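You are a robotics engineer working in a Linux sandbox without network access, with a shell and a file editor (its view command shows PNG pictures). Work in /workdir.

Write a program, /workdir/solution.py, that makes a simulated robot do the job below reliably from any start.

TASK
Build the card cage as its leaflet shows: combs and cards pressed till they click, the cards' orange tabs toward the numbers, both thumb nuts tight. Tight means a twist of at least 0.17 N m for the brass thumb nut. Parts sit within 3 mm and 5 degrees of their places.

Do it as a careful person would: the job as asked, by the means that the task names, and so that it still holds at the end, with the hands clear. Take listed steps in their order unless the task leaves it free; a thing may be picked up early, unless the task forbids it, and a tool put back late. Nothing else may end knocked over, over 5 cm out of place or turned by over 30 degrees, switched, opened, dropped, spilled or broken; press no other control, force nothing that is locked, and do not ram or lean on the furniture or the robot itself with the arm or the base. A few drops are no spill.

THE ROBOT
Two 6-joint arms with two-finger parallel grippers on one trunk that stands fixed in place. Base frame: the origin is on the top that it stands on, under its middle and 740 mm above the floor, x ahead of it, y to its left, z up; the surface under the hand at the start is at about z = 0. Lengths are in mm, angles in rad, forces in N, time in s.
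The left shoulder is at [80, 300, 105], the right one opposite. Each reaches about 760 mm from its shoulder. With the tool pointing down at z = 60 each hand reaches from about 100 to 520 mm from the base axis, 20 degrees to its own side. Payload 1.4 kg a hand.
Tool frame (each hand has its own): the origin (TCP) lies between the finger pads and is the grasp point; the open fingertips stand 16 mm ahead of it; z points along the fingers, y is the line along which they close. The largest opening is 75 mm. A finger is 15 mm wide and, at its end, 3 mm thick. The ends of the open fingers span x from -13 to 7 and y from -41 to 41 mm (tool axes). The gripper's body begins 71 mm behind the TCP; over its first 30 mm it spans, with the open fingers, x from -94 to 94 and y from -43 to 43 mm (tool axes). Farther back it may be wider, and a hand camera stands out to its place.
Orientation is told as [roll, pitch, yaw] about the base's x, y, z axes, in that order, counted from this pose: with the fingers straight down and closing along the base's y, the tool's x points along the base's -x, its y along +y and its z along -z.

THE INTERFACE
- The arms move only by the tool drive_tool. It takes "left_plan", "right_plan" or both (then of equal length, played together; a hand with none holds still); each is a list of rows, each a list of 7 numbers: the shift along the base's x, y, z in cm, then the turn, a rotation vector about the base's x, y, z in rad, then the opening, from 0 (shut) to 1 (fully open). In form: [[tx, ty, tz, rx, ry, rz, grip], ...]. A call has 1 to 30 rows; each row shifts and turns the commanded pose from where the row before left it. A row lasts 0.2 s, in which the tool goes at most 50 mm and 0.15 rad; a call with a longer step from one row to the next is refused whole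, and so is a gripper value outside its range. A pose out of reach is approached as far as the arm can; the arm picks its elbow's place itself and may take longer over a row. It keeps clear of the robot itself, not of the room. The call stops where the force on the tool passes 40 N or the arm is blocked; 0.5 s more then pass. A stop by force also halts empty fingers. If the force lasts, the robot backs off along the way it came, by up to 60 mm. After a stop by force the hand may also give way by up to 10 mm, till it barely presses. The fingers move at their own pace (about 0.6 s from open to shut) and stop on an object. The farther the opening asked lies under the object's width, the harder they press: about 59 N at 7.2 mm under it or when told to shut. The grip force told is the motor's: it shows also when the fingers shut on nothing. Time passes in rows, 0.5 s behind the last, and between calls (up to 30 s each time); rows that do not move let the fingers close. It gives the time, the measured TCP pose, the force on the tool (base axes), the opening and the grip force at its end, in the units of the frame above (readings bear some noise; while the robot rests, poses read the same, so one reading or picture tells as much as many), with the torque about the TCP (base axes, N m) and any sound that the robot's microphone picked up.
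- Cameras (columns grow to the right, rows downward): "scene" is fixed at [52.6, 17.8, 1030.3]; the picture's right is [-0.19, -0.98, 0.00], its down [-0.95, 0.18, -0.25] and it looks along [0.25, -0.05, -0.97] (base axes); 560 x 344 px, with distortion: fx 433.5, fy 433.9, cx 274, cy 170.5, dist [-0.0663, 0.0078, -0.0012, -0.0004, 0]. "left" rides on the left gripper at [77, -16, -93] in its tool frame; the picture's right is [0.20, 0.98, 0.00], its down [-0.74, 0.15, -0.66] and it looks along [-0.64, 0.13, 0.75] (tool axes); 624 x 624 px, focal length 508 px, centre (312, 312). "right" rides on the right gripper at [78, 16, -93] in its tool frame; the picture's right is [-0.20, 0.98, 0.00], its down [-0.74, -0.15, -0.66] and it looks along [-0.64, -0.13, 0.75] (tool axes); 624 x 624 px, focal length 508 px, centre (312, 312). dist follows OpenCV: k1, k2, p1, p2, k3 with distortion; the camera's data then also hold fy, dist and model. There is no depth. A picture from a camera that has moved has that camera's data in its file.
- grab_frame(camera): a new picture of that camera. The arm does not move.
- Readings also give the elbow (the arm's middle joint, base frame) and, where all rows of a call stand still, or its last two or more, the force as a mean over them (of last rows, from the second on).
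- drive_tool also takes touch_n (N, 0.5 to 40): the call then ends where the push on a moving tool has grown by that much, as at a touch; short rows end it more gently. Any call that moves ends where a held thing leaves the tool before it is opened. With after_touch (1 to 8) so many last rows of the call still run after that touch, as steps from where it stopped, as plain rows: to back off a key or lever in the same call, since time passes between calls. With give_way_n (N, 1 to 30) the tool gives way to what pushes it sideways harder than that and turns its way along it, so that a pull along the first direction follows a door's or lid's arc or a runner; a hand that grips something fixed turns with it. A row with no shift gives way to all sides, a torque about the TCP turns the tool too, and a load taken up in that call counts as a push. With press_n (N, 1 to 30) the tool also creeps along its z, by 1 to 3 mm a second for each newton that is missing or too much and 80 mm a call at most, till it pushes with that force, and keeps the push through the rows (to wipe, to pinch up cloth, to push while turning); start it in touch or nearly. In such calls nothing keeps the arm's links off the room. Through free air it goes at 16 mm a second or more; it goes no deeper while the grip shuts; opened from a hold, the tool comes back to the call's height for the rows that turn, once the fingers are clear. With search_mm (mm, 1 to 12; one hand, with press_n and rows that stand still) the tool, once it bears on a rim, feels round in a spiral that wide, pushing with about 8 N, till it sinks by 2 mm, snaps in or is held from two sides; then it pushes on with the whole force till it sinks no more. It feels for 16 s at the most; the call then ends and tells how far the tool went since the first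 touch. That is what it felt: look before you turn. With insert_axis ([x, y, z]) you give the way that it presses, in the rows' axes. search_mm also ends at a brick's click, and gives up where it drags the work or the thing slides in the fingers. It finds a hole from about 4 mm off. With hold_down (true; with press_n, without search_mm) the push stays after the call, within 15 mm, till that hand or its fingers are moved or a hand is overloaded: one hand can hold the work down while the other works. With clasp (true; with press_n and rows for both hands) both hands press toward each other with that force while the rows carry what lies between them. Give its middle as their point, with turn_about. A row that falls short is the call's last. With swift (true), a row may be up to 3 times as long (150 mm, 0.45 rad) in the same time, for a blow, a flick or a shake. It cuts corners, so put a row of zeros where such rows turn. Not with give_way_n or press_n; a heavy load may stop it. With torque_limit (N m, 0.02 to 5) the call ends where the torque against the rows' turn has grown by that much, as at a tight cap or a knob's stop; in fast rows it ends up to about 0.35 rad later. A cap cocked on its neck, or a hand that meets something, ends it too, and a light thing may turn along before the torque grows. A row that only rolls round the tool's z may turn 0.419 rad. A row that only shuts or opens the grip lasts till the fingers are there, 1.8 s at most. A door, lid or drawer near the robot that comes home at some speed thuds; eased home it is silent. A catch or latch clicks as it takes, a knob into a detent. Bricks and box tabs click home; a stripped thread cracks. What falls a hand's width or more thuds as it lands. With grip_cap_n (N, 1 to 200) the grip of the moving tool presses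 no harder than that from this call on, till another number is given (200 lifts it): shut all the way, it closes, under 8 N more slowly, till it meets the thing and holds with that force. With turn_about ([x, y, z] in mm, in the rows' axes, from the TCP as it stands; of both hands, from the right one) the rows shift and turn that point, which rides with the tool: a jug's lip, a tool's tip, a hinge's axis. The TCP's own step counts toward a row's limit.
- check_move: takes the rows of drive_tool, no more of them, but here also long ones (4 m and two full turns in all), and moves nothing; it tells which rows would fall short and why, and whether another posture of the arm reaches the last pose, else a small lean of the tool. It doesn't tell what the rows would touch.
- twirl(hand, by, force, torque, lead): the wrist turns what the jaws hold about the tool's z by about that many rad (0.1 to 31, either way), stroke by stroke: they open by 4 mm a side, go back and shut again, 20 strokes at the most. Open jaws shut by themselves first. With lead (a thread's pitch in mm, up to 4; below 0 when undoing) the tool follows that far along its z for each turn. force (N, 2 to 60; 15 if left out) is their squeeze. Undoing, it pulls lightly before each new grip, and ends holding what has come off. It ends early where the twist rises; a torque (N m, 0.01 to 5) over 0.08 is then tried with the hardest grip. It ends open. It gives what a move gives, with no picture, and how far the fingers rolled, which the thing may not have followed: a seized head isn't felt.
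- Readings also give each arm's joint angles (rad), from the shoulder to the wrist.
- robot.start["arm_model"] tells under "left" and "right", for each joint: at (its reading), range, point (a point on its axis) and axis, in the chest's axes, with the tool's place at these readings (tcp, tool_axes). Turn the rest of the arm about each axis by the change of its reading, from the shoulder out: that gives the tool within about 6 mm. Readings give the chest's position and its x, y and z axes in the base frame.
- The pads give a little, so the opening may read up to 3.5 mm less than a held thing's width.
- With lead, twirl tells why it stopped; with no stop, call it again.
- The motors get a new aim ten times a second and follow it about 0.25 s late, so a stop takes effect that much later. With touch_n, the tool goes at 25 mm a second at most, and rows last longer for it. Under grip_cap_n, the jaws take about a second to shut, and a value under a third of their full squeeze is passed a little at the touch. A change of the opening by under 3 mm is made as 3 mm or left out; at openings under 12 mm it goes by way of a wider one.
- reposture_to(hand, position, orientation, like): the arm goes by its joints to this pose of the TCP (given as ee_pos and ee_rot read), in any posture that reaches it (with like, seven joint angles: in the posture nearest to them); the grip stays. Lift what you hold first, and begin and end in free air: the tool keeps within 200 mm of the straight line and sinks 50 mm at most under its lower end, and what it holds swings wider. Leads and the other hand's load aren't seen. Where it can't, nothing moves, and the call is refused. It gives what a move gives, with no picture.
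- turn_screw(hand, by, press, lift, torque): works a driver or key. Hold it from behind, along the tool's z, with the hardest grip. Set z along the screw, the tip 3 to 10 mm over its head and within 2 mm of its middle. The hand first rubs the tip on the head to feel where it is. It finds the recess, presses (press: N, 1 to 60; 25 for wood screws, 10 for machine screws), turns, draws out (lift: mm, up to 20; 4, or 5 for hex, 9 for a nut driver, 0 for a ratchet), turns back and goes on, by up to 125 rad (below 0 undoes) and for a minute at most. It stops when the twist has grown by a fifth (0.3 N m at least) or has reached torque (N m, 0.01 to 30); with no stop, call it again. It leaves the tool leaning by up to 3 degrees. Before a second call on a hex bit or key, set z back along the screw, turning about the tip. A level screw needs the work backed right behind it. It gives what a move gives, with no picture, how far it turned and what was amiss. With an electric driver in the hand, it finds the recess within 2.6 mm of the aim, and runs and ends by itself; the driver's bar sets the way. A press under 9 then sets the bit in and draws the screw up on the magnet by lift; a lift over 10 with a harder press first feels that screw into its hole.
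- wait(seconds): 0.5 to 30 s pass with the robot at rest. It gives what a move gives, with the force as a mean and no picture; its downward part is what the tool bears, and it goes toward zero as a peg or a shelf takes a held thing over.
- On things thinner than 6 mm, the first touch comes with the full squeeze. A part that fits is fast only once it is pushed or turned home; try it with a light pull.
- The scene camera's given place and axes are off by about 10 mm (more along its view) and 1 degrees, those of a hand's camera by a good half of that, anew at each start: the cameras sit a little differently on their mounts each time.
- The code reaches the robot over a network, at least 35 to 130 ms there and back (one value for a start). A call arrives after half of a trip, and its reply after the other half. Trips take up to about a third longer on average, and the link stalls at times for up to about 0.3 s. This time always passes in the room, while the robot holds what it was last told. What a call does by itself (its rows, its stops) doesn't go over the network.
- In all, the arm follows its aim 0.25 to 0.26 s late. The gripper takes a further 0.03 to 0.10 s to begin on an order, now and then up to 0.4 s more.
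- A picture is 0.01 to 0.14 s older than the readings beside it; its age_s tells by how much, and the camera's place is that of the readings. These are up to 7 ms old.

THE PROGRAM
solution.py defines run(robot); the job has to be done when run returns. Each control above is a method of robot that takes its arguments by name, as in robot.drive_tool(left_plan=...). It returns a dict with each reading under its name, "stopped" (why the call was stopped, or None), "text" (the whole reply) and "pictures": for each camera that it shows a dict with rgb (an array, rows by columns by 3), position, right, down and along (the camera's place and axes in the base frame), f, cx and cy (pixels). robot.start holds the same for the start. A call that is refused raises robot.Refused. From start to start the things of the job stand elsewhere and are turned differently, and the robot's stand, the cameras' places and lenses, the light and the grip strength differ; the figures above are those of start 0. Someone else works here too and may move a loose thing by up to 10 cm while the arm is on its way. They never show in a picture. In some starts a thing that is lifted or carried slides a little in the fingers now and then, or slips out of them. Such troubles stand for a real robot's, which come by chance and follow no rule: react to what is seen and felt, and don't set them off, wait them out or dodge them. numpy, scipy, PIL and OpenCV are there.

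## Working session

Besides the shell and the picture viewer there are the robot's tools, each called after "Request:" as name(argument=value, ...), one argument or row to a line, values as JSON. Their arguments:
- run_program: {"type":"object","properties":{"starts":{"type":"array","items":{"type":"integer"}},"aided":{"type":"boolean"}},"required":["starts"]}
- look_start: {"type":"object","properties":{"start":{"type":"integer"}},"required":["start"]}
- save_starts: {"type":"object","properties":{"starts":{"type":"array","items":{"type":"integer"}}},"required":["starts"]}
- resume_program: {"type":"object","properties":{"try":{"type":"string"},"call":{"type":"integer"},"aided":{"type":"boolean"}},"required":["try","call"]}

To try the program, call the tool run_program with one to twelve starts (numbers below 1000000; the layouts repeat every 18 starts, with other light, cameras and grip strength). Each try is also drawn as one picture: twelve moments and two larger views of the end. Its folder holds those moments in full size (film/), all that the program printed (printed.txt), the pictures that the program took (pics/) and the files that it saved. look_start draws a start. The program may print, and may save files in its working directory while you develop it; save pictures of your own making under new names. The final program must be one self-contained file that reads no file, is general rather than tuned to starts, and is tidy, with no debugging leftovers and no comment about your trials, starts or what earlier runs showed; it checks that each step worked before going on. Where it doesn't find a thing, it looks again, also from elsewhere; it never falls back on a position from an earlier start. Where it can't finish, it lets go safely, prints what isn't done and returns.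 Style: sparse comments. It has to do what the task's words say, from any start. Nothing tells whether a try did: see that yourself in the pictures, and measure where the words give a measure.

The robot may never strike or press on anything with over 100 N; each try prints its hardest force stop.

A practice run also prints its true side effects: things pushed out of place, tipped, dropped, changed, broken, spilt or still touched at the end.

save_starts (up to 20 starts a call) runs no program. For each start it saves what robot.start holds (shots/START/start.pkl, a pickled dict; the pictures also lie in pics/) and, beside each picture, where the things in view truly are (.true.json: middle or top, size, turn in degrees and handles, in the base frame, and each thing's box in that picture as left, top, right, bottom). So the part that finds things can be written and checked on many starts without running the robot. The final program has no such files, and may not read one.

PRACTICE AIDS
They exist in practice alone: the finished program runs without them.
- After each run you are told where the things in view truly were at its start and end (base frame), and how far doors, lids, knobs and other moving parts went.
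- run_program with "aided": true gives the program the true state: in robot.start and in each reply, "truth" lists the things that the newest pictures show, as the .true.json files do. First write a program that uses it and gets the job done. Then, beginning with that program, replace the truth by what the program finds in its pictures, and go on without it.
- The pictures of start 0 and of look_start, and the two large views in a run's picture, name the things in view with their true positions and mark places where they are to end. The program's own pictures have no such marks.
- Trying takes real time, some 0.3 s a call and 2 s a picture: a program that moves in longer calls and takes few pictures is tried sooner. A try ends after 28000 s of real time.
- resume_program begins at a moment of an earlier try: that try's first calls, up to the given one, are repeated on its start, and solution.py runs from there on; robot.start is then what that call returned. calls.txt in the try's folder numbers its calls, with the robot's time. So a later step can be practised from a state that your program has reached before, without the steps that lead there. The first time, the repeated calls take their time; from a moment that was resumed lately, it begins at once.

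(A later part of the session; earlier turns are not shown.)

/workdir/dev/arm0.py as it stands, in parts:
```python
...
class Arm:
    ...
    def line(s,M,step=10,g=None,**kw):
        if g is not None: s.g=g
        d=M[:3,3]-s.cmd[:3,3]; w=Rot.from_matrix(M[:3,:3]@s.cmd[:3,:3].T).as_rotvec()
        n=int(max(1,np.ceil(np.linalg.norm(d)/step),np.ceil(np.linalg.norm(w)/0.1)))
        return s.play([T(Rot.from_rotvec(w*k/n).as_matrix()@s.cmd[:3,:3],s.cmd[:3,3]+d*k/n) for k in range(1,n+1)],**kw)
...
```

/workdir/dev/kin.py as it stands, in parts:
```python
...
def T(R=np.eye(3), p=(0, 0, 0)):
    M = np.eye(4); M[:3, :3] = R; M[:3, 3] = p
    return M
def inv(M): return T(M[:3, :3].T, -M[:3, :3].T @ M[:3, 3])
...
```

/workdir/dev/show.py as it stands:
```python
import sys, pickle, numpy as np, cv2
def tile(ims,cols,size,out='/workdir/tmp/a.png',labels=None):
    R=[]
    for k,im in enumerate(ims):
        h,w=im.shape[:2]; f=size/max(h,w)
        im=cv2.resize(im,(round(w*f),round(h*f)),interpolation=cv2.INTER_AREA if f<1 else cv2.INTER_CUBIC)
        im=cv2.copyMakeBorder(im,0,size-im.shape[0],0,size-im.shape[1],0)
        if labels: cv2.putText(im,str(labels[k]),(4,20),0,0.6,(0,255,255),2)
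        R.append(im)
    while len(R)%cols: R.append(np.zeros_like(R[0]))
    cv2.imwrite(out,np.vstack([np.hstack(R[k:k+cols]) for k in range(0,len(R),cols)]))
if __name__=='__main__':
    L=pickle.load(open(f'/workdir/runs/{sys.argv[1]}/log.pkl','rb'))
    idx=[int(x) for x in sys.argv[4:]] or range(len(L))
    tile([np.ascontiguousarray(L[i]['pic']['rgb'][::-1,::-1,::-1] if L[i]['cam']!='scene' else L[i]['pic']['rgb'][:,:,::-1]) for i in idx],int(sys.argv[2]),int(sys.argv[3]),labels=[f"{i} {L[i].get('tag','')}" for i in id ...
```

View /workdir/tmp/a.png

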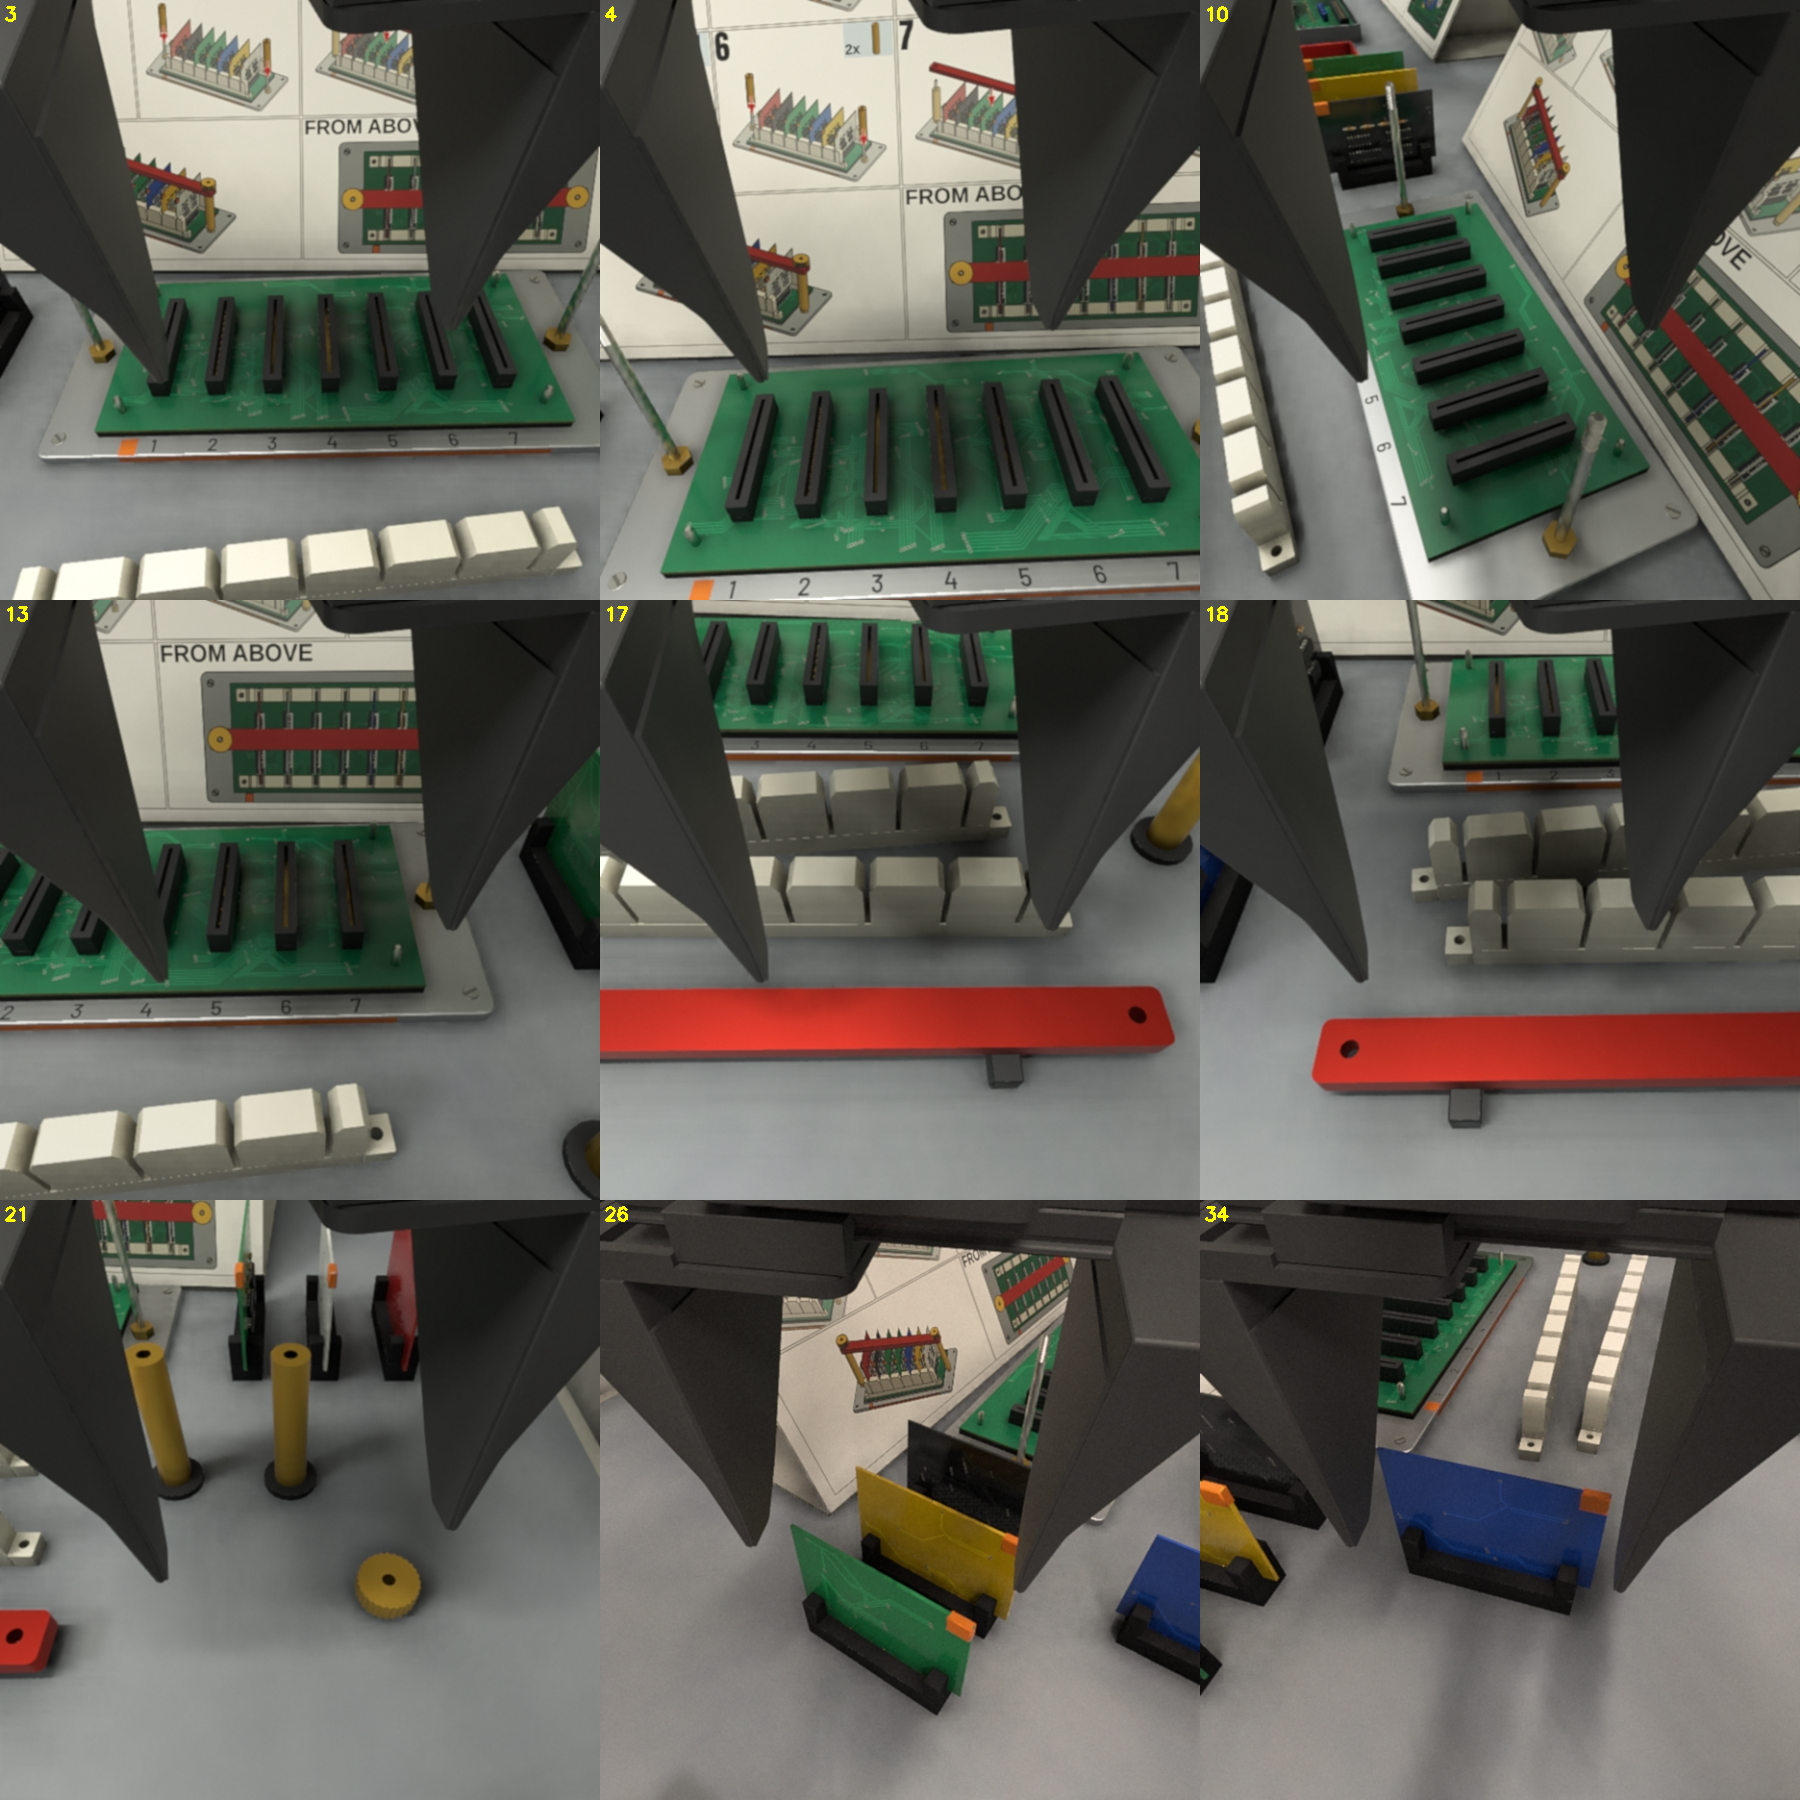

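```bash
cd /workdir; cat > dev/zoom.py <<'EOF'
import sys, pickle, numpy as np, cv2
def zoom(im,x0,y0,x1,y1,f,grid=20,gain=1.):
    c=im[y0:y1,x0:x1]
    c=np.clip(255*(c/255.)**(1/gain),0,255).astype(np.uint8)
    c=cv2.resize(c,None,fx=f,fy=f,interpolation=cv2.INTER_CUBIC)
    for x in range((x0//grid+1)*grid,x1,grid):
        X=int((x-x0+.5)*f); cv2.line(c,(X,0),(X,8),(0,255,255),1); cv2.putText(c,str(x),(X-12,20),0,0.4,(0,255,255),1)
    for y in range((y0//grid+1)*grid,y1,grid):
        Y=int((y-y0+.5)*f); cv2.line(c,(0,Y),(8,Y),(0,255,255),1); cv2.putText(c,str(y),(10,Y+4),0,0.4,(0,255,255),1)
    return c
def up(e): return np.ascontiguousarray(e['pic']['rgb'][::-1,::-1,::-1])
EOF
cd dev; python3 -c "
from zoom import *
L=pickle.load(open('../runs/003_start0/log.pkl','rb'))
a=zoom(up(L[3]),24,250,624,490,3,gain=1.4); b=zoom(up(L[10]),24,380,624,610,3,gain=1.4)
cv2.imwrite('../tmp/a.png',np.vstack([a,b]))
"
```

```text
(no output)
```

View /workdir/tmp/a.png

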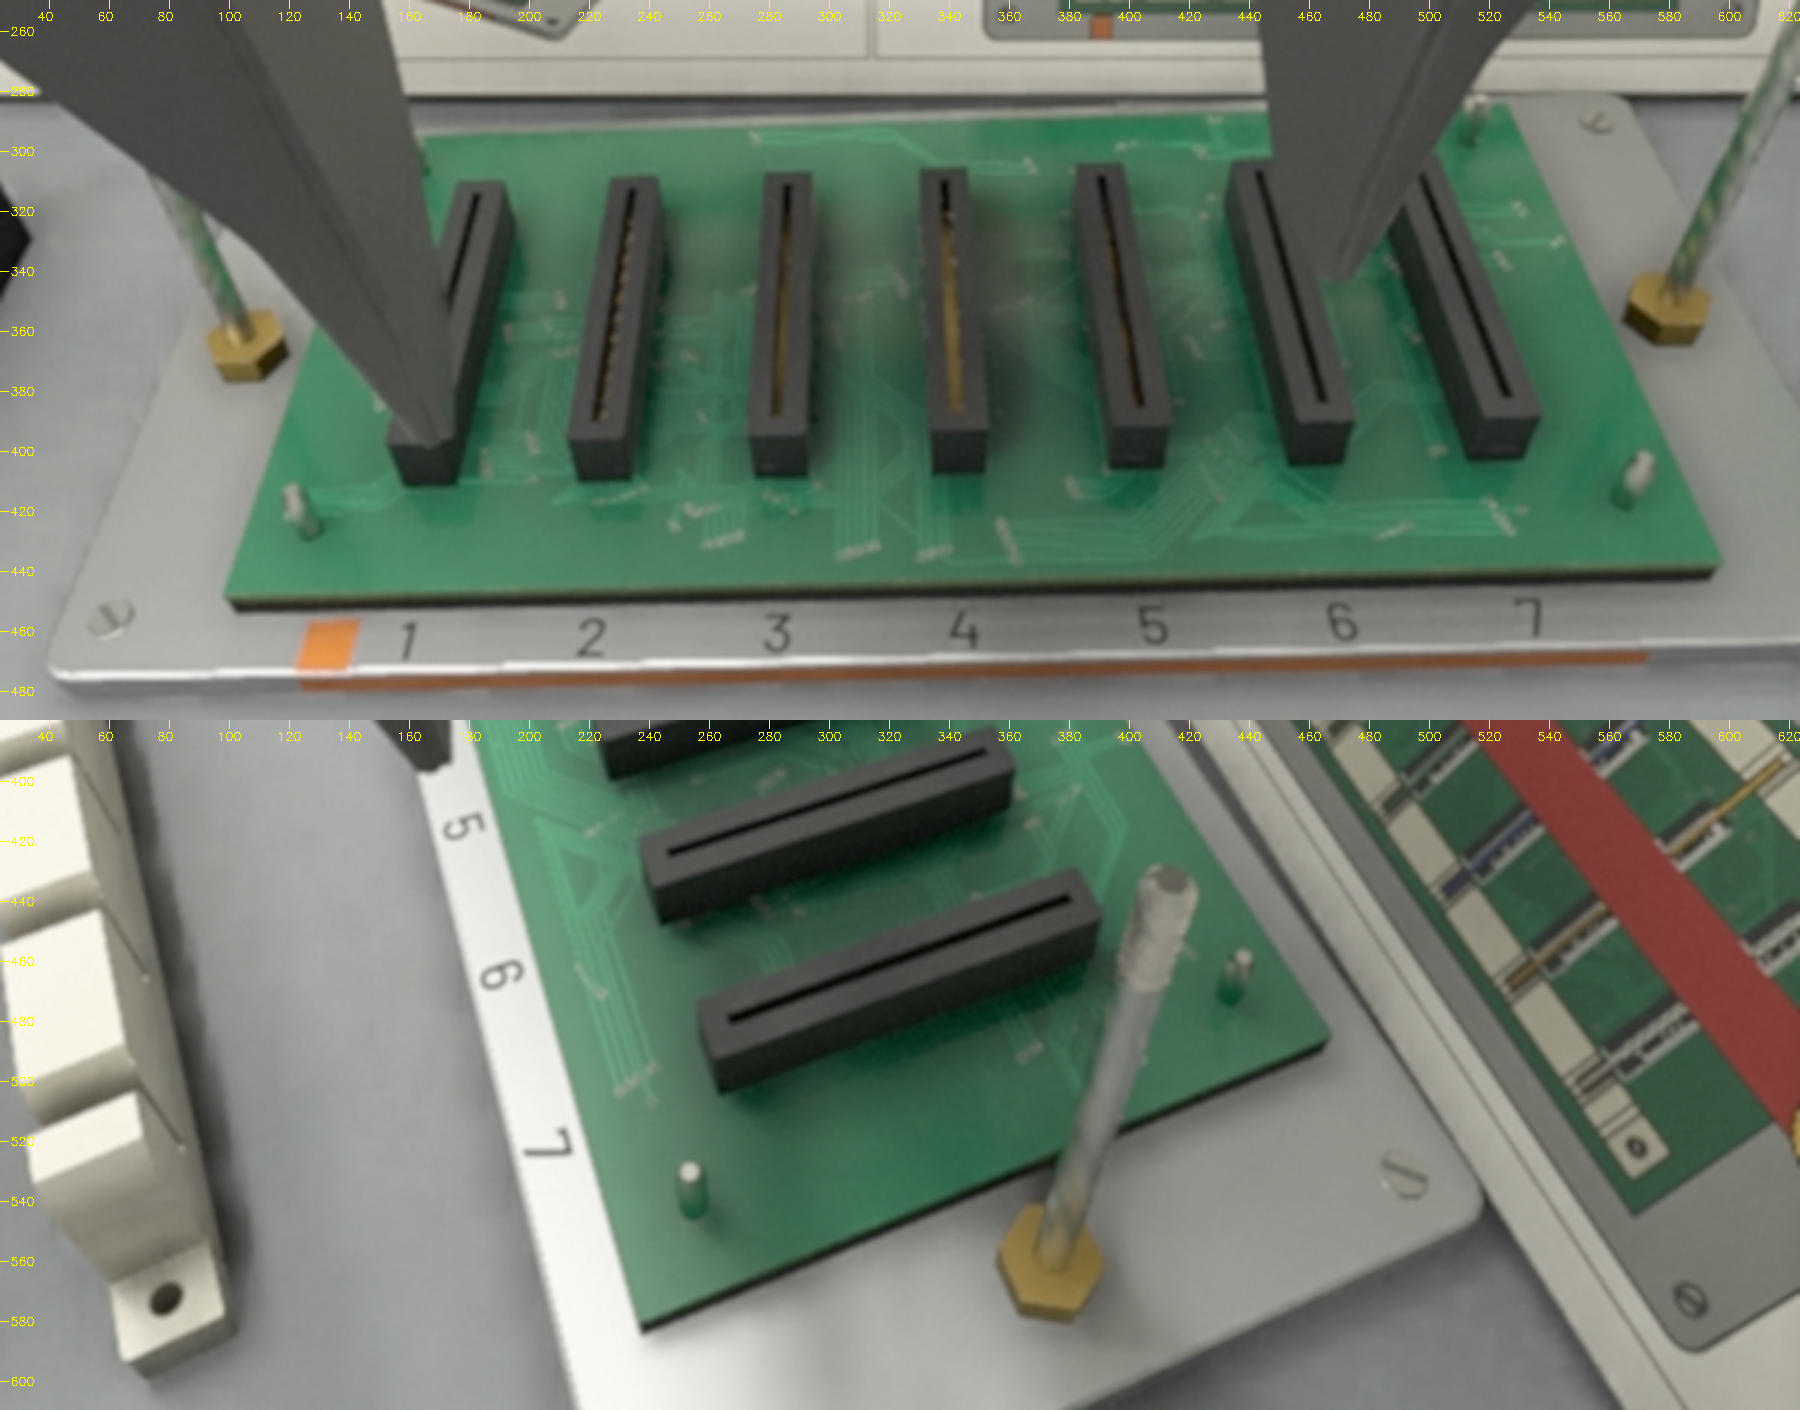

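```bash
cd /workdir/dev; cat > ba0.py <<'EOF'
from kin import *
import pickle
from scipy.optimize import least_squares
np.set_printoptions(precision=2,suppress=True,linewidth=200)
L=pickle.load(open('../runs/003_start0/log.pkl','rb'))
def camT(p): return T(np.array([p['right'],p['down'],p['along']]).T,p['position'])
names='W Lh sl sw sh px py ph sy hz tz'.split(); g0=[52,110,28,4.5,10,42,100,8,122,2,85]
def pts(g,pitch=28):
    W,Lh,sl,sw,sh,px,py,ph,sy,hz,tz=g
    S=lambda k,a,b,c:(a*sl,(4-k)*pitch+b*sw,c*sh)
    A=[((-W,Lh,0),(225,598)),((-W,-Lh,0),(1722,562)),((W,-Lh,0),(1503,103)),
    (S(2,-1,1,1),(568,437)),(S(2,-1,-1,1),(630,437)),(S(2,1,1,1),(611,177)),(S(2,1,-1,1),(657,176)),
    (S(4,-1,1,1),(929,430)),(S(4,-1,-1,1),(987,429)),(S(4,1,1,1),(919,170)),(S(4,1,-1,1),(966,168)),
    (S(7,-1,1,1),(1479,419)),(S(7,-1,-1,1),(1539,416)),(S(7,-1,1,0),(1467,460)),(S(7,-1,-1,0),(1525,458)),
    (S(4,-1,1,0),(932,473)),(S(4,-1,-1,0),(985,471)),(S(1,-1,1,0),(402,485)),(S(1,-1,-1,0),(454,484)),
    ((-px,py,0),(310,532)),((-px,-py,0),(1625,502)),((px,-py,0),(1470,140)),((-px,py,ph),(291,490)),((-px,-py,ph),(1644,458)),((0,sy,hz),(247,333)),((0,-sy,hz),(1668,295))]
    B=[((-W,-Lh,0),(640,1322)),((W,-Lh,0),(1331,1034)),(S(7,-1,1,1),(697,1000)),(S(7,-1,-1,1),(713,1052)),(S(7,1,1,1),(1075,869)),(S(7,1,-1,1),(1102,910)),(S(7,-1,-1,0),(720,1094)),
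    (S(6,-1,1,1),(639,836)),(S(6,-1,-1,1),(652,880)),(S(6,1,1,1),(993,727)),(S(6,1,-1,1),(1014,763)),((-px,-py,0),(693,1207)),((-px,-py,ph),(690,1171)),((px,-py,0),(1231,995)),((px,-py,ph),(1244,958)),((0,-sy,tz),(1172,880)),((0,-sy,hz),(1050,1252))]
    return A,B
def res(x,show=False):
    A,B=pts(x[12:]); r=[]
    for k,(S,i,y0) in enumerate(((A,3,250),(B,10,140))):
        C=inv(T(p=[418,-110,8]))@camT(L[i]['pic'])@T(Rot.from_rotvec(x[6*k:6*k+3]).as_matrix(),x[6*k+3:6*k+6])
        X=np.array([a for a,b in S]); U=np.array([b for a,b in S])/3+[24,y0]; U=624-U
        c=(X-C[:3,3])@C[:3,:3]; r+=list((c[:,:2]/c[:,2:]*507.8+312-U).ravel())
        if show: print(np.degrees(x[6*k:6*k+3]),x[6*k+3:6*k+6])
    return np.array(r+[(x[-1]-85)*0.001])
s=least_squares(res,np.r_[np.zeros(12),g0]); print(dict(zip(names,s.x[12:].round(2))),np.sqrt(np.mean(res(s.x,True)**2)))
EOF
python3 ba0.py
```

```text
[-1.15  0.43  1.33] [10.54 -3.3   5.58]
[-6.27 -5.07 -1.3 ] [ 18.58 -24.22  14.15]
{'W': np.float64(49.61), 'Lh': np.float64(111.5), 'sl': np.float64(29.37), 'sw': np.float64(4.23), 'sh': np.float64(8.85), 'px': np.float64(39.14), 'py': np.float64(101.48), 'ph': np.float64(10.79), 'sy': np.float64(122.66), 'hz': np.float64(0.72), 'tz': np.float64(72.05)} 1.7509918858588134
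```

```bash
cd /workdir/dev; cat >> ba0.py <<'EOF'
A,B=pts(s.x[12:]); r=res(s.x)[:-1].reshape(-1,2)
for (a,b),e in zip(A+B,r): print(np.array(a),b,e)
EOF
python3 ba0.py
```

```text
[-1.15  0.43  1.33] [10.54 -3.3   5.58]
[-6.27 -5.07 -1.3 ] [ 18.58 -24.22  14.15]
{'W': np.float64(49.61), 'Lh': np.float64(111.5), 'sl': np.float64(29.37), 'sw': np.float64(4.23), 'sh': np.float64(8.85), 'px': np.float64(39.14), 'py': np.float64(101.48), 'ph': np.float64(10.79), 'sy': np.float64(122.66), 'hz': np.float64(0.72), 'tz': np.float64(72.05)} 1.7509918858588134
[-49.61 111.5    0.  ] (225, 598) [0.12 0.19]
[ -49.61 -111.5     0.  ] (1722, 562) [1.01 0.64]
[  49.61 -111.5     0.  ] (1503, 103) [-2.92 -1.97]
[-29.37  60.23   8.85] (568, 437) [-1.09 -1.88]
[-29.37  51.77   8.85] (630, 437) [ 1.47 -1.4 ]
[29.37 60.23  8.85] (611, 177) [-0.26  0.39]
[29.37 51.77  8.85] (657, 176) [-0.33  0.5 ]
[-29.37   4.23   8.85] (929, 430) [-1.07 -1.02]
[-29.37  -4.23   8.85] (987, 429) [ 0.03 -0.87]
[29.37  4.23  8.85] (919, 170) [0.04 1.05]
[29.37 -4.23  8.85] (966, 168) [0.2  0.83]
[-29.37 -79.77   8.85] (1479, 419) [0.11 0.14]
[-29.37 -88.23   8.85] (1539, 416) [ 1.67 -0.37]
[-29.37 -79.77   0.  ] (1467, 460) [0.87 2.67]
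[-29.37 -88.23   0.  ] (1525, 458) [2.25 2.47]
[-29.37   4.23   0.  ] (932, 473) [-0.07  2.36]
[-29.37  -4.23   0.  ] (985, 471) [-0.16  2.16]
[-29.37  88.23   0.  ] (402, 485) [-1.25  1.77]
[-29.37  79.77   0.  ] (454, 484) [-1.49  1.89]
[-39.14 101.48   0.  ] (310, 532) [ 0.65 -1.04]
[ -39.14 -101.48    0.  ] (1625, 502) [-0.1   0.21]
[  39.14 -101.48    0.  ] (1470, 140) [-1.88 -2.58]
[-39.14 101.48  10.79] (291, 490) [ 1.27 -2.06]
[ -39.14 -101.48   10.79] (1644, 458) [-1.61 -0.91]
[  0.   122.66   0.72] (247, 333) [ 1.93 -2.04]
[   0.   -122.66    0.72] (1668, 295) [-0.22 -1.55]
[ -49.61 -111.5     0.  ] (640, 1322) [ 3.44 -2.09]
[  49.61 -111.5     0.  ] (1331, 1034) [3.22 0.41]
[-29.37 -79.77   8.85] (697, 1000) [-1.46  0.47]
[-29.37 -88.23   8.85] (713, 1052) [-3.87 -0.46]
[ 29.37 -79.77   8.85] (1075, 869) [-4.21  2.03]
[ 29.37 -88.23   8.85] (1102, 910) [-5.66  0.5 ]
[-29.37 -88.23   0.  ] (720, 1094) [-1.23  1.05]
[-29.37 -51.77   8.85] (639, 836) [ 1.91 -0.64]
[-29.37 -60.23   8.85] (652, 880) [-0.18 -1.11]
[ 29.37 -51.77   8.85] (993, 727) [-0.55 -0.21]
[ 29.37 -60.23   8.85] (1014, 763) [-2.37 -1.04]
[ -39.14 -101.48    0.  ] (693, 1207) [ 2.03 -2.04]
[ -39.14 -101.48   10.79] (690, 1171) [1.09 0.8 ]
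[  39.14 -101.48    0.  ] (1231, 995) [ 4.62 -1.25]
[  39.14 -101.48   10.79] (1244, 958) [3.15 1.57]
[   0.   -122.66   72.05] (1172, 880) [0.21 0.07]
[   0.   -122.66    0.72] (1050, 1252) [-1.21  2.03]
```

```bash
cd /workdir/dev; cat >> ba0.py <<'EOF'
def res2(x,show=False):
    A,B=pts(x[12:23]); r=[]
    for k,(S,i,y0) in enumerate(((A,3,250),(B,10,140))):
        C=inv(T(p=[418,-110,8]))@camT(L[i]['pic'])@T(Rot.from_rotvec(x[6*k:6*k+3]).as_matrix(),x[6*k+3:6*k+6])
        X=np.array([a for a,b in S]); U=np.array([b for a,b in S])/3+[24,y0]; U=624-U
        c=(X-C[:3,3])@C[:3,:3]; n=c[:,:2]/c[:,2:]; n=n*(1+x[24]*(n**2).sum(1,keepdims=True)); r+=list((n*x[23]+312-U).ravel())
        if show: print(np.degrees(x[6*k:6*k+3]),x[6*k+3:6*k+6])
    return np.array(r+[(x[22]-85)*0.001])
s=least_squares(res2,np.r_[np.zeros(12),g0,507.8,0]); print(dict(zip(names,s.x[12:].round(2).tolist())),s.x[23:],np.sqrt(np.mean(res2(s.x,True)**2)))
EOF
python3 ba0.py | tail -3; python3 -c "
import pickle
L=pickle.load(open('../runs/003_start0/log.pkl','rb'))
for i in (3,10): print({k:v for k,v in L[i]['pic'].items() if k!='rgb'}, L[i]['M'][:3,3])"
```

```text
[-1.07  0.92  1.36] [ 8.57 -2.6  19.25]
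[-6.85 -4.21 -0.99] [ 14.34 -24.8   23.72]
{'W': 49.68, 'Lh': 112.09, 'sl': 29.23, 'sw': 4.25, 'sh': 9.1, 'px': 39.05, 'py': 101.75, 'ph': 10.83, 'sy': 123.37, 'hz': 0.96, 'tz': 73.18} [483.71  -0.05] 1.7251845887663149
{'position': array([ 248.4, -110.6,  217.3]), 'right': array([-0.0017,  0.9999,  0.01  ]), 'down': array([ 0.7235, -0.0056,  0.6904]), 'along': array([ 0.6904,  0.0085, -0.7235]), 'f': 507.8, 'cx': 312.0, 'cy': 312.0, 'age_s': 0.047} [ 331.6 -109.9  128.6]
{'position': array([ 369.2, -295.9,  218.4]), 'right': array([-0.9275,  0.3739,  0.0049]), 'down': array([0.271 , 0.6631, 0.6978]), 'along': array([ 0.2576,  0.6484, -0.7163]), 'f': 507.8, 'cx': 312.0, 'cy': 312.0, 'age_s': 0.041} [ 400.2 -217.8  130.7]
```

```bash
cd /workdir/dev; sed -i 's/^names=.*/names="W Lh sl sw sh px py ph sy hz tz ox oy hx".split(); g0=[52,110,28,4.5,10,42,100,8,122,2,85,0,0,0]/; s/    W,Lh,sl,sw,sh,px,py,ph,sy,hz,tz=g/    W,Lh,sl,sw,sh,px,py,ph,sy,hz,tz,ox,oy,hx=g/; s/(a\*sl,(4-k)\*pitch+b\*sw,c\*sh)/(a*sl+ox,(4-k)*pitch+b*sw+oy,c*sh)/; s/((0,sy/((hx,sy/g; s/((0,-sy/((hx,-sy/g; s/(x\[-1\]-85)/(x[22]-85)/' ba0.py; sed -i '/^def res2/,$d' ba0.py; python3 ba0.py | cut -c1-420 | sed 's/np.float64//g' | head -50
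```

```text
[-2.36  0.49  1.19] [10.67 -9.95  2.85]
[-1.73 -2.29 -1.38] [11.22 -4.3   6.06]
{'W': (51.78), 'Lh': (111.82), 'sl': (29.17), 'sw': (4.24), 'sh': (11.18), 'px': (41.02), 'py': (101.32), 'ph': (10.83), 'sy': (123.52), 'hz': (0.16), 'tz': (86.36), 'ox': (-3.76), 'oy': (0.35), 'hx': (-0.09)} 0.6194606546363667
[-51.78 111.82   0.  ] (225, 598) [0.2  1.31]
[ -51.78 -111.82    0.  ] (1722, 562) [-0.1   0.61]
[  51.78 -111.82    0.  ] (1503, 103) [-0.87  0.17]
[-32.93  60.58  11.18] (568, 437) [ 0.11 -0.72]
[-32.93  52.11  11.18] (630, 437) [ 2.48 -0.28]
[25.41 60.58 11.18] (611, 177) [ 0.18 -0.12]
[25.41 52.11 11.18] (657, 176) [-0.01 -0.03]
[-32.93   4.58  11.18] (929, 430) [-0.91 -0.11]
[-32.93  -3.89  11.18] (987, 429) [-0.02  0.  ]
[25.41  4.58 11.18] (919, 170) [-0.05  0.33]
[25.41 -3.89 11.18] (966, 168) [-0.01  0.08]
[-32.93 -79.42  11.18] (1479, 419) [-1.4   0.67]
[-32.93 -87.89  11.18] (1539, 416) [-0.06  0.12]
[-32.93 -79.42   0.  ] (1467, 460) [ 0.56 -0.2 ]
[-32.93 -87.89   0.  ] (1525, 458) [ 1.84 -0.43]
[-32.93   4.58   0.  ] (932, 473) [ 0.1  -0.09]
[-32.93  -3.89   0.  ] (985, 471) [-0.08 -0.33]
[-32.93  88.58   0.  ] (402, 485) [-0.71 -0.27]
[-32.93  80.11   0.  ] (454, 484) [-1.02 -0.18]
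[-41.02 101.32   0.  ] (310, 532) [-0.61  0.27]
[ -41.02 -101.32    0.  ] (1625, 502) [0.23 0.46]
[  41.02 -101.32    0.  ] (1470, 140) [ 0.68 -0.23]
[-41.02 101.32  10.83] (291, 490) [-0.18 -0.27]
[ -41.02 -101.32   10.83] (1644, 458) [-1.11 -0.21]
[ -0.09 123.52   0.16] (247, 333) [ 0.69 -0.05]
[  -0.09 -123.52    0.16] (1668, 295) [ 0.19 -0.65]
[ -51.78 -111.82    0.  ] (640, 1322) [1.3  0.38]
[  51.78 -111.82    0.  ] (1331, 1034) [-0.33  0.26]
[-32.93 -79.42  11.18] (697, 1000) [0.08 0.41]
[-32.93 -87.89  11.18] (713, 1052) [-1.25 -0.6 ]
[ 25.41 -79.42  11.18] (1075, 869) [0.13 1.04]
[ 25.41 -87.89  11.18] (1102, 910) [-0.18 -1.04]
[-32.93 -87.89   0.  ] (720, 1094) [0.36 0.56]
[-32.93 -51.42  11.18] (639, 836) [ 0.45 -0.05]
[-32.93 -59.89  11.18] (652, 880) [-0.83 -0.83]
[ 25.41 -51.42  11.18] (993, 727) [0.54 0.65]
[ 25.41 -59.89  11.18] (1014, 763) [-0.41 -0.79]
[ -41.02 -101.32    0.  ] (693, 1207) [-0.   -0.08]
[ -41.02 -101.32   10.83] (690, 1171) [ 0.08 -0.44]
[  41.02 -101.32    0.  ] (1231, 995) [ 0.64 -0.23]
[  41.02 -101.32   10.83] (1244, 958) [-0.3  0.2]
[  -0.09 -123.52   86.36] (1172, 880) [-0.01 -0.  ]
[  -0.09 -123.52    0.16] (1050, 1252) [-0.3   0.52]
```

```bash
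cd /workdir/dev
cat > vis.py <<'EOF'
import cv2
from scipy.spatial import ConvexHull

def rotv(w): return Rot.from_rotvec(w).as_matrix()
def logR(R): return Rot.from_matrix(R).as_rotvec()
def at(M, X): return np.asarray(X, float) @ M[:3, :3].T + M[:3, 3]
def unit(v): return v / np.linalg.norm(v, axis=-1, keepdims=True)
def skew(v): return np.array([[0, -v[2], v[1]], [v[2], 0, -v[0]], [-v[1], v[0], 0]])

def box(x, y, z): return np.array([[a, b, c] for a in x for b in y for c in z], float)
def rod(x, y, r, z, n=20):
    t = (np.arange(n) + .5) * 2 * np.pi / n
    return np.array([[x + r * np.cos(a), y + r * np.sin(a), c] for a in t for c in z])

class Shape:
    """Convex solids, each (corners, colour), with points sampled along their edges."""
    def __init__(s, solids, marks=(), step=3.):
        s.planes, s.colours, rows = [], [], []
        s.corners = np.vstack([V for V, _ in solids])
        s.solids = solids
        for V, colour in solids:
            h = ConvexHull(V)
            s.planes.append(np.unique(h.equations.round(5), axis=0)); s.colours.append(colour)
            if colour is None: continue
            for i, near in enumerate(h.neighbors):
                for k, j in enumerate(near):
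                    n1, n2 = h.equations[i, :3], h.equations[j, :3]
                    if j > i and n1 @ n2 < .9995:
                        a, b = V[np.delete(h.simplices[i], k)]
                        n = max(1, int(np.linalg.norm(b - a) / step))
                        rows += [[*(a + (b - a) * (m + .5) / n), *unit(b - a), *n1, *n2, CLASS[colour], -1] for m in range(n)]
        rows = np.array(rows + list(marks)).reshape(-1, 14)
        s.P, s.tan, s.n1, s.n2 = (rows[:, k:k + 3] for k in (0, 3, 6, 9))
        s.inside, s.outside = rows[:, 12].astype(int), rows[:, 13].astype(int)
        s.balls = [(V.mean(0), np.linalg.norm(V - V.mean(0), axis=1).max()) for V, _ in solids]

    def cast(s, o, D):
        best, which = np.full(len(D), np.inf), np.full(len(D), -1)
        for E, colour, (c, r) in zip(s.planes, s.colours, s.balls):
            near = np.nonzero((c - o) @ (c - o) - (D @ (c - o))**2 < r * r)[0]
            if not len(near): continue
            den = D[near] @ E[:, :3].T
            t = -(E[:, :3] @ o + E[:, 3]) / np.where(np.abs(den) < 1e-9, 1e-9, den)
            t0, t1 = np.where(den < 0, t, 0).max(1), np.where(den >= 0, t, np.inf).min(1)
            hit = (t0 < t1) & (t0 < best[near])
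            best[near[hit]], which[near[hit]] = t0[hit], CLASS[colour]
        return best, which

class View:
    def __init__(s, pic, C, white=(1, 1, 1)):
        s.C, s.pic = C, pic
        s.f = np.array([pic['f'], pic.get('fy', pic['f'])]); s.c = np.array([pic['cx'], pic['cy']]) - .5
        s.dist = np.array(pic.get('dist', [0] * 5), float)
        s.rgb = cv2.GaussianBlur(pic['rgb'].astype(np.float32), (0, 0), .7) / np.float32(white)
        s.h, s.w = s.rgb.shape[:2]
    def project(s, X):
        c = (X - s.C[:3, 3]) @ s.C[:3, :3]
        n = c[..., :2] / np.maximum(c[..., 2:], 1)
        if s.dist.any():
            k1, k2, p1, p2, k3 = s.dist
            x, y = n[..., 0], n[..., 1]; r = np.minimum(x * x + y * y, 2); g = 1 + r * (k1 + r * (k2 + r * k3))
            n = np.stack([x * g + 2 * p1 * x * y + p2 * (r + 2 * x * x), y * g + p1 * (r + 2 * y * y) + 2 * p2 * x * y], -1)
        return n * s.f + s.c
    def rays(s, U):
        n = (np.asarray(U, float) - s.c) / s.f
        if s.dist.any(): n = cv2.undistortPoints(n.reshape(-1, 1, 2), np.eye(3), s.dist).reshape(n.shape)
        return unit(np.concatenate([n, np.ones_like(n[..., :1])], -1)) @ s.C[:3, :3].T
    def ground(s, U, z=0.):
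        D = s.rays(U)
        return s.C[:3, 3] + D * ((z - s.C[2, 3]) / np.minimum(D[..., 2:], -1e-3))
    def sample(s, U):
        U = U.astype(np.float32)
        return cv2.remap(s.rgb, U[..., 0], U[..., 1], cv2.INTER_LINEAR, borderMode=cv2.BORDER_REPLICATE)
    def within(s, U, m=3): return (U[..., 0] > m) & (U[..., 1] > m) & (U[..., 0] < s.w - 1 - m) & (U[..., 1] < s.h - 1 - m)

def cast(things, o, D):
    best, which = np.full(len(D), np.inf), np.full(len(D), -1)
    for shape, M in things:
        t, k = shape.cast(at(inv(M), o), D @ M[:3, :3])
        hit = t < best
        best[hit], which[hit] = t[hit], k[hit]
    return best, which

def outline(view, shape, M, others):
    """The sample points of a shape's outline that a view should show, their normals, and the colours on both sides."""
    o = view.C[:3, 3]; eye = at(inv(M), o) - shape.P
    d1, d2 = (eye * shape.n1).sum(1), (eye * shape.n2).sum(1)
    mark = shape.outside >= 0
    i = np.nonzero(np.where(mark, d1 > .2 * np.linalg.norm(eye, axis=1), d1 * d2 < 0))[0]
    X = at(M, shape.P[i]); U = view.project(X)
    ok = view.within(U, 4) & ((X - o) @ view.C[:3, 2] > 20)
    i, X, U = i[ok], X[ok], U[ok]
    if not len(i): return i, U, i, i
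    t = unit(view.project(X + .3 * shape.tan[i] @ M[:3, :3].T) - U + 1e-9)
    N = np.stack([-t[:, 1], t[:, 0]], 1)
    out = np.where(mark[i, None], shape.n2[i], shape.n1[i] + shape.n2[i]) @ M[:3, :3].T
    N *= np.where(((view.project(X + .1 * out) - U) * N).sum(1) < 0, -1, 1)[:, None]
    things = [(shape, M)] + list(others); n = len(i)
    dist = np.linalg.norm(X - o, axis=1)
    far, colour = cast(things, o, view.rays(np.vstack([U, U - 1.5 * N, U + 1.5 * N, U + 3 * N])))
    far, colour = far.reshape(4, n), colour.reshape(4, n)
    outside = np.where(mark[i], shape.outside[i], colour[2])
    ok = (far[0] > dist - .7) & (far[2:] > dist - 4).all(0) & (colour != CLASS[None]).all(0)
    ok &= mark[i] | ((colour[1] == shape.inside[i]) & (outside != shape.inside[i]))
    return i[ok], N[ok], shape.inside[i][ok], outside[ok]

def edges(view, U, N, inside, outside, reach):
    """For each point, how much each offset along its normal looks like the expected edge."""
    t = np.arange(-reach - 3, reach + 4)
    side = np.stack([N[:, 1], -N[:, 0]], 1)[:, None]
    line = U[:, None] + t[None, :, None] * N[:, None]
    P = sum(view.sample(line + k * side) for k in (-1.2, 0, 1.2)) / 3
    g = np.linalg.norm(P[:, 2:] - P[:, :-2], axis=2)
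    a, b, c = g[:, 1:-3], g[:, 2:-2], g[:, 3:-1]
    A, B = (P[:, :-6] + P[:, 1:-5]) / 2, (P[:, 6:] + P[:, 5:-1]) / 2
    q = np.zeros_like(b)
    for k, m in set(zip(inside, outside)):
        r = (inside == k) & (outside == m)
        q[r] = edge_like(k, m, A[r], B[r])
    q *= (b >= a) & (b > c) & view.within(line[:, 3:-3], 2)
    q *= b * b / (b * b + 100)
    return t[3:-3] + np.clip(.5 * (a - c) / np.minimum(a - 2 * b + c, -1e-6), -.5, .5), q

def nudge(M, d): return T(rotv(d[3:]) @ M[:3, :3], M[:3, 3] + d[:3])
def gap(A, B): return np.r_[A[:3, 3] - B[:3, 3], logR(A[:3, :3] @ B[:3, :3].T)]
def spread(mm, rad): return np.diag(np.r_[np.ones(3) * mm, np.ones(3) * rad]**2)

def fit(shape, M0, cov, views, reach=(12, 6, 3), start=None, trace=None):
    """Pose of a shape from its edges in (view, other things) pairs, with M0 and cov as the prior."""
    M = M0 if start is None else start; W0 = np.linalg.inv(cov); H = W0; share = 0.; count = 0
    for R in reach:
        data = []
        for view, others in views:
            i, N, inside, outside = outline(view, shape, M, others)
            if len(i) < 3: continue
            U = view.project(at(M, shape.P[i]))
            data.append((view, shape.P[i], N, U, *edges(view, U, N, inside, outside, R)))
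        if not data: break
        for sigma in (R * .7, R * .5, R * .35, max(R * .25, .7), max(R * .17, .6)):
            H, g, good, count = W0.copy(), -W0 @ gap(M, M0), 0., 0
            for view, P, N, U, t, q in data:
                X = at(M, P); V = view.project(X)
                r = t - ((V - U) * N).sum(1)[:, None]
                w = q * np.exp(-.5 * (r / sigma)**2)
                r = (w * r).sum(1) / (w.sum(1) + 1e-9); w = w.sum(1) / (w.sum(1) + .15)
                G = np.stack([((view.project(X + .1 * e) - V) * N).sum(1) * 10 for e in np.eye(3)], 1)
                J = np.hstack([G, np.cross(X - M[:3, 3], G)])
                k = 1 / (1.5**2 + (sigma * .5)**2)
                H += k * (J.T * w) @ J; g += k * (J.T * w) @ r
                good += (w > .5).sum(); count += len(w)
                if trace is not None and R == reach[-1]: trace[id(view)] = (V, N, r, w, P)
            M = nudge(M, np.linalg.solve(H, g)); share = good / count
    return M, np.linalg.inv(H), share, count

def shift(shape, M, view, others, radius, step=2):
    """The picture shift, within a radius, that best lays a shape's outline on edges."""
    i, N, inside, outside = outline(view, shape, M, others)
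    if len(i) < 6: return np.zeros(2), 0.
    t, q = edges(view, view.project(at(M, shape.P[i])), N, inside, outside, int(radius * 1.42) + 2)
    q = cv2.dilate(q, np.ones((1, step + 1)))
    q = cv2.GaussianBlur(q, (0, 1), step)
    g = np.arange(-radius, radius + 1, step); S = np.stack(np.meshgrid(g, g), -1).reshape(-1, 2)
    score = q[np.arange(len(i))[None], np.rint(S @ N.T).astype(int) + q.shape[1] // 2].mean(1)
    k = np.argmax(score * (1 - .15 * (S**2).sum(1) / radius**2))
    return S[k].astype(float), score[k]
EOF
cat > col0.py <<'EOF'
CLASS={None:0,'board':1,'black':2,'plate':3,'brass':4,'steel':5,'cream':6}
def ramp(x,a,b): return np.clip((x-a)/(b-a),0,1)
def like(k,c):
    s=c.sum(-1)+20; r,g,b=c[...,0],c[...,1],c[...,2]
    green=(g-(r+b)/2)/s*3
    if k==1: return ramp(green,.1,.25)
    if k==2: return ramp(green,.25,.1)*ramp(s,330,230)
    if k==3: return ramp(green,.2,.1)*ramp(s,150,230)
    if k==4: return ramp((r-b)/s*3,.25,.5)
    return np.ones_like(s)
def edge_like(k,m,A,B): return like(k,A)*like(m,B)
EOF
cat > mod0.py <<'EOF'
def cage_shape(g):
    W,Lh,sl,sw,sh,ox,pitch,th=g
    S=[(box((-W,W),(-Lh,Lh),(-.8,0)),'board'),(box((-W+.1,W-.1),(-Lh+.1,Lh-.1),(-th,-.8)),'black'),(box((-62,62),(-138,138),(-10,-th)),'plate')]
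    S+=[(box((ox-sl,ox+sl),(k*pitch-sw,k*pitch+sw),(0,sh)),'black') for k in range(-3,4)]
    return Shape(S)
EOF
cat > t2.py <<'EOF'
import pickle,time
exec(''.join(open(f).read() for f in ('kin.py','col0.py','vis.py','mod0.py')))
from show import tile
np.set_printoptions(precision=2,suppress=True,linewidth=200)
L=pickle.load(open('../runs/003_start0/log.pkl','rb'))
def camT(p): return T(Rot.from_matrix(np.array([p['right'],p['down'],p['along']]).T).as_matrix(),p['position'])
cage=cage_shape([52,112,29.2,4.2,11,-4,28,4]); B=T(p=[418,-110,10])
def draw(view,tr):
    im=view.pic['rgb'][:,:,::-1].copy(); im=cv2.resize(im,None,fx=2,fy=2)
    if id(view) in tr:
        V,N,r,w,P=tr[id(view)]
        for v,k in zip(V,w): cv2.circle(im,tuple(np.rint(v*2+.5).astype(int)),2,(0,255,255) if k>.5 else (0,0,255),-1)
    return np.ascontiguousarray(im[::-1,::-1])
ims=[];out={}
for i in [1,2,3,4,5,6,7,8,9,10,11,12,13,14,15,16,19,27,28,29,30,31,32]:
    e=L[i]; C=camT(e['pic']); v=View(e['pic'],C); t0=time.time()
    s,sc=shift(cage,B,v,[],60)
    w=np.array([s[1],-s[0],0])/508; v.C=C@T(rotv(w))
    tr={}; M,cov,share,n=fit(cage,B,spread(15,.08),[(v,[])],reach=(16,10,6,3),trace=tr)
    Ct=B@inv(M)@v.C; d=inv(C)@Ct
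    print(i,s,round(sc,2),round(share,2),n,Ct[:3,3]-C[:3,3],np.degrees(logR(Ct[:3,:3]@C[:3,:3].T)),np.sqrt(np.diag(cov))[:3],round(time.time()-t0,2))
    ims.append(draw(v,tr)); out[i]=Ct
tile(ims,6,310); pickle.dump(out,open('../tmp/ct.pkl','wb'))
EOF
python3 t2.py
```

```text
1 [-10. -12.] 0.23 0.54 886 [ -6.79   2.07 -13.53] [ 2.02 -3.43  0.13] [0.14 0.08 0.2 ] 0.14
2 [-14. -10.] 0.24 0.59 806 [ -6.14   4.38 -10.17] [ 1.48 -3.33 -0.38] [0.09 0.06 0.14] 0.07
3 [-26.  -6.] 0.21 0.57 877 [-5.31  9.1  -7.51] [ 1.43 -2.6  -0.37] [0.12 0.07 0.15] 0.1
4 [-28.  -4.] 0.21 0.54 749 [ -9.27   7.47 -11.14] [ 1.74 -4.12 -0.31] [0.09 0.06 0.15] 0.07
5 [-30.  -2.] 0.22 0.63 691 [ -6.3    8.86 -10.03] [ 1.93 -3.03 -0.28] [0.14 0.06 0.19] 0.07
6 [-36.  16.] 0.21 0.36 431 [9.62 2.82 2.88] [2.4  3.55 1.9 ] [0.42 0.08 0.36] 0.04
7 [-24.  16.] 0.17 0.47 860 [ -2.39  12.81 -13.13] [ 1.06 -3.27 -0.86] [0.17 0.1  0.2 ] 0.08
8 [-28. -10.] 0.27 0.71 894 [-5.16 10.7  -6.24] [ 1.87 -2.61 -0.48] [0.15 0.07 0.17] 0.09
9 [ -6. -12.] 0.25 0.47 785 [-9.02  4.53 -9.36] [ 1.34 -3.43 -0.39] [0.09 0.08 0.18] 0.07
10 [ 2. -8.] 0.23 0.39 836 [-14.48   5.46  -7.38] [ 0.62 -4.3  -0.46] [0.1  0.17 0.22] 0.08
11 [ 2. -8.] 0.27 0.47 629 [-14.45   5.23  -0.72] [ 0.02 -3.72 -0.65] [0.09 0.2  0.26] 0.06
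12 [ 2. -8.] 0.27 0.38 900 [-13.65   4.8  -11.29] [ 0.68 -4.24 -0.63] [0.14 0.21 0.25] 0.08
13 [-18.   4.] 0.17 0.36 701 [ 5.95  5.13 -0.52] [ 1.21  0.76 -0.43] [0.15 0.07 0.23] 0.06
14 [-24.  -6.] 0.16 0.49 832 [-5.46  8.58 -8.78] [ 1.3  -2.94 -0.49] [0.12 0.07 0.14] 0.07
15 [-30.  14.] 0.17 0.27 646 [10.29  7.5   8.  ] [1.36 4.09 0.48] [0.25 0.09 0.33] 0.06
16 [-22.   0.] 0.21 0.52 900 [-1.81  9.64 -4.75] [ 1.57 -1.73 -0.64] [0.22 0.08 0.21] 0.08
19 [-20. -14.] 0.18 0.43 900 [ 1.26  0.51 -5.45] [ 2.79 -1.03  0.71] [0.4  0.17 0.31] 0.08
27 [  2. -10.] 0.24 0.43 807 [-15.51  -1.44   5.35] [-0.18 -1.99  1.16] [0.13 0.34 0.31] 0.07
28 [12. -8.] 0.2 0.49 866 [-10.24  -4.95  -3.84] [-1.15 -1.55  1.02] [0.18 0.21 0.27] 0.08
29 [18. -2.] 0.21 0.58 877 [-8.73 -3.73 -1.08] [-1.57 -0.65  0.5 ] [0.14 0.07 0.16] 0.08
30 [ 8. -6.] 0.22 0.45 903 [-5.71 -2.95 -3.13] [-1.43 -0.61  0.91] [0.24 0.16 0.25] 0.1
31 [20.  8.] 0.2 0.57 546 [-14.38  -8.43  -2.37] [-1.12 -1.68  1.04] [0.26 0.06 0.13] 0.05
32 [12. -6.] 0.27 0.47 932 [-6.01 -2.75 -3.81] [-1.61 -0.47  0.6 ] [0.33 0.33 0.41] 0.08
```

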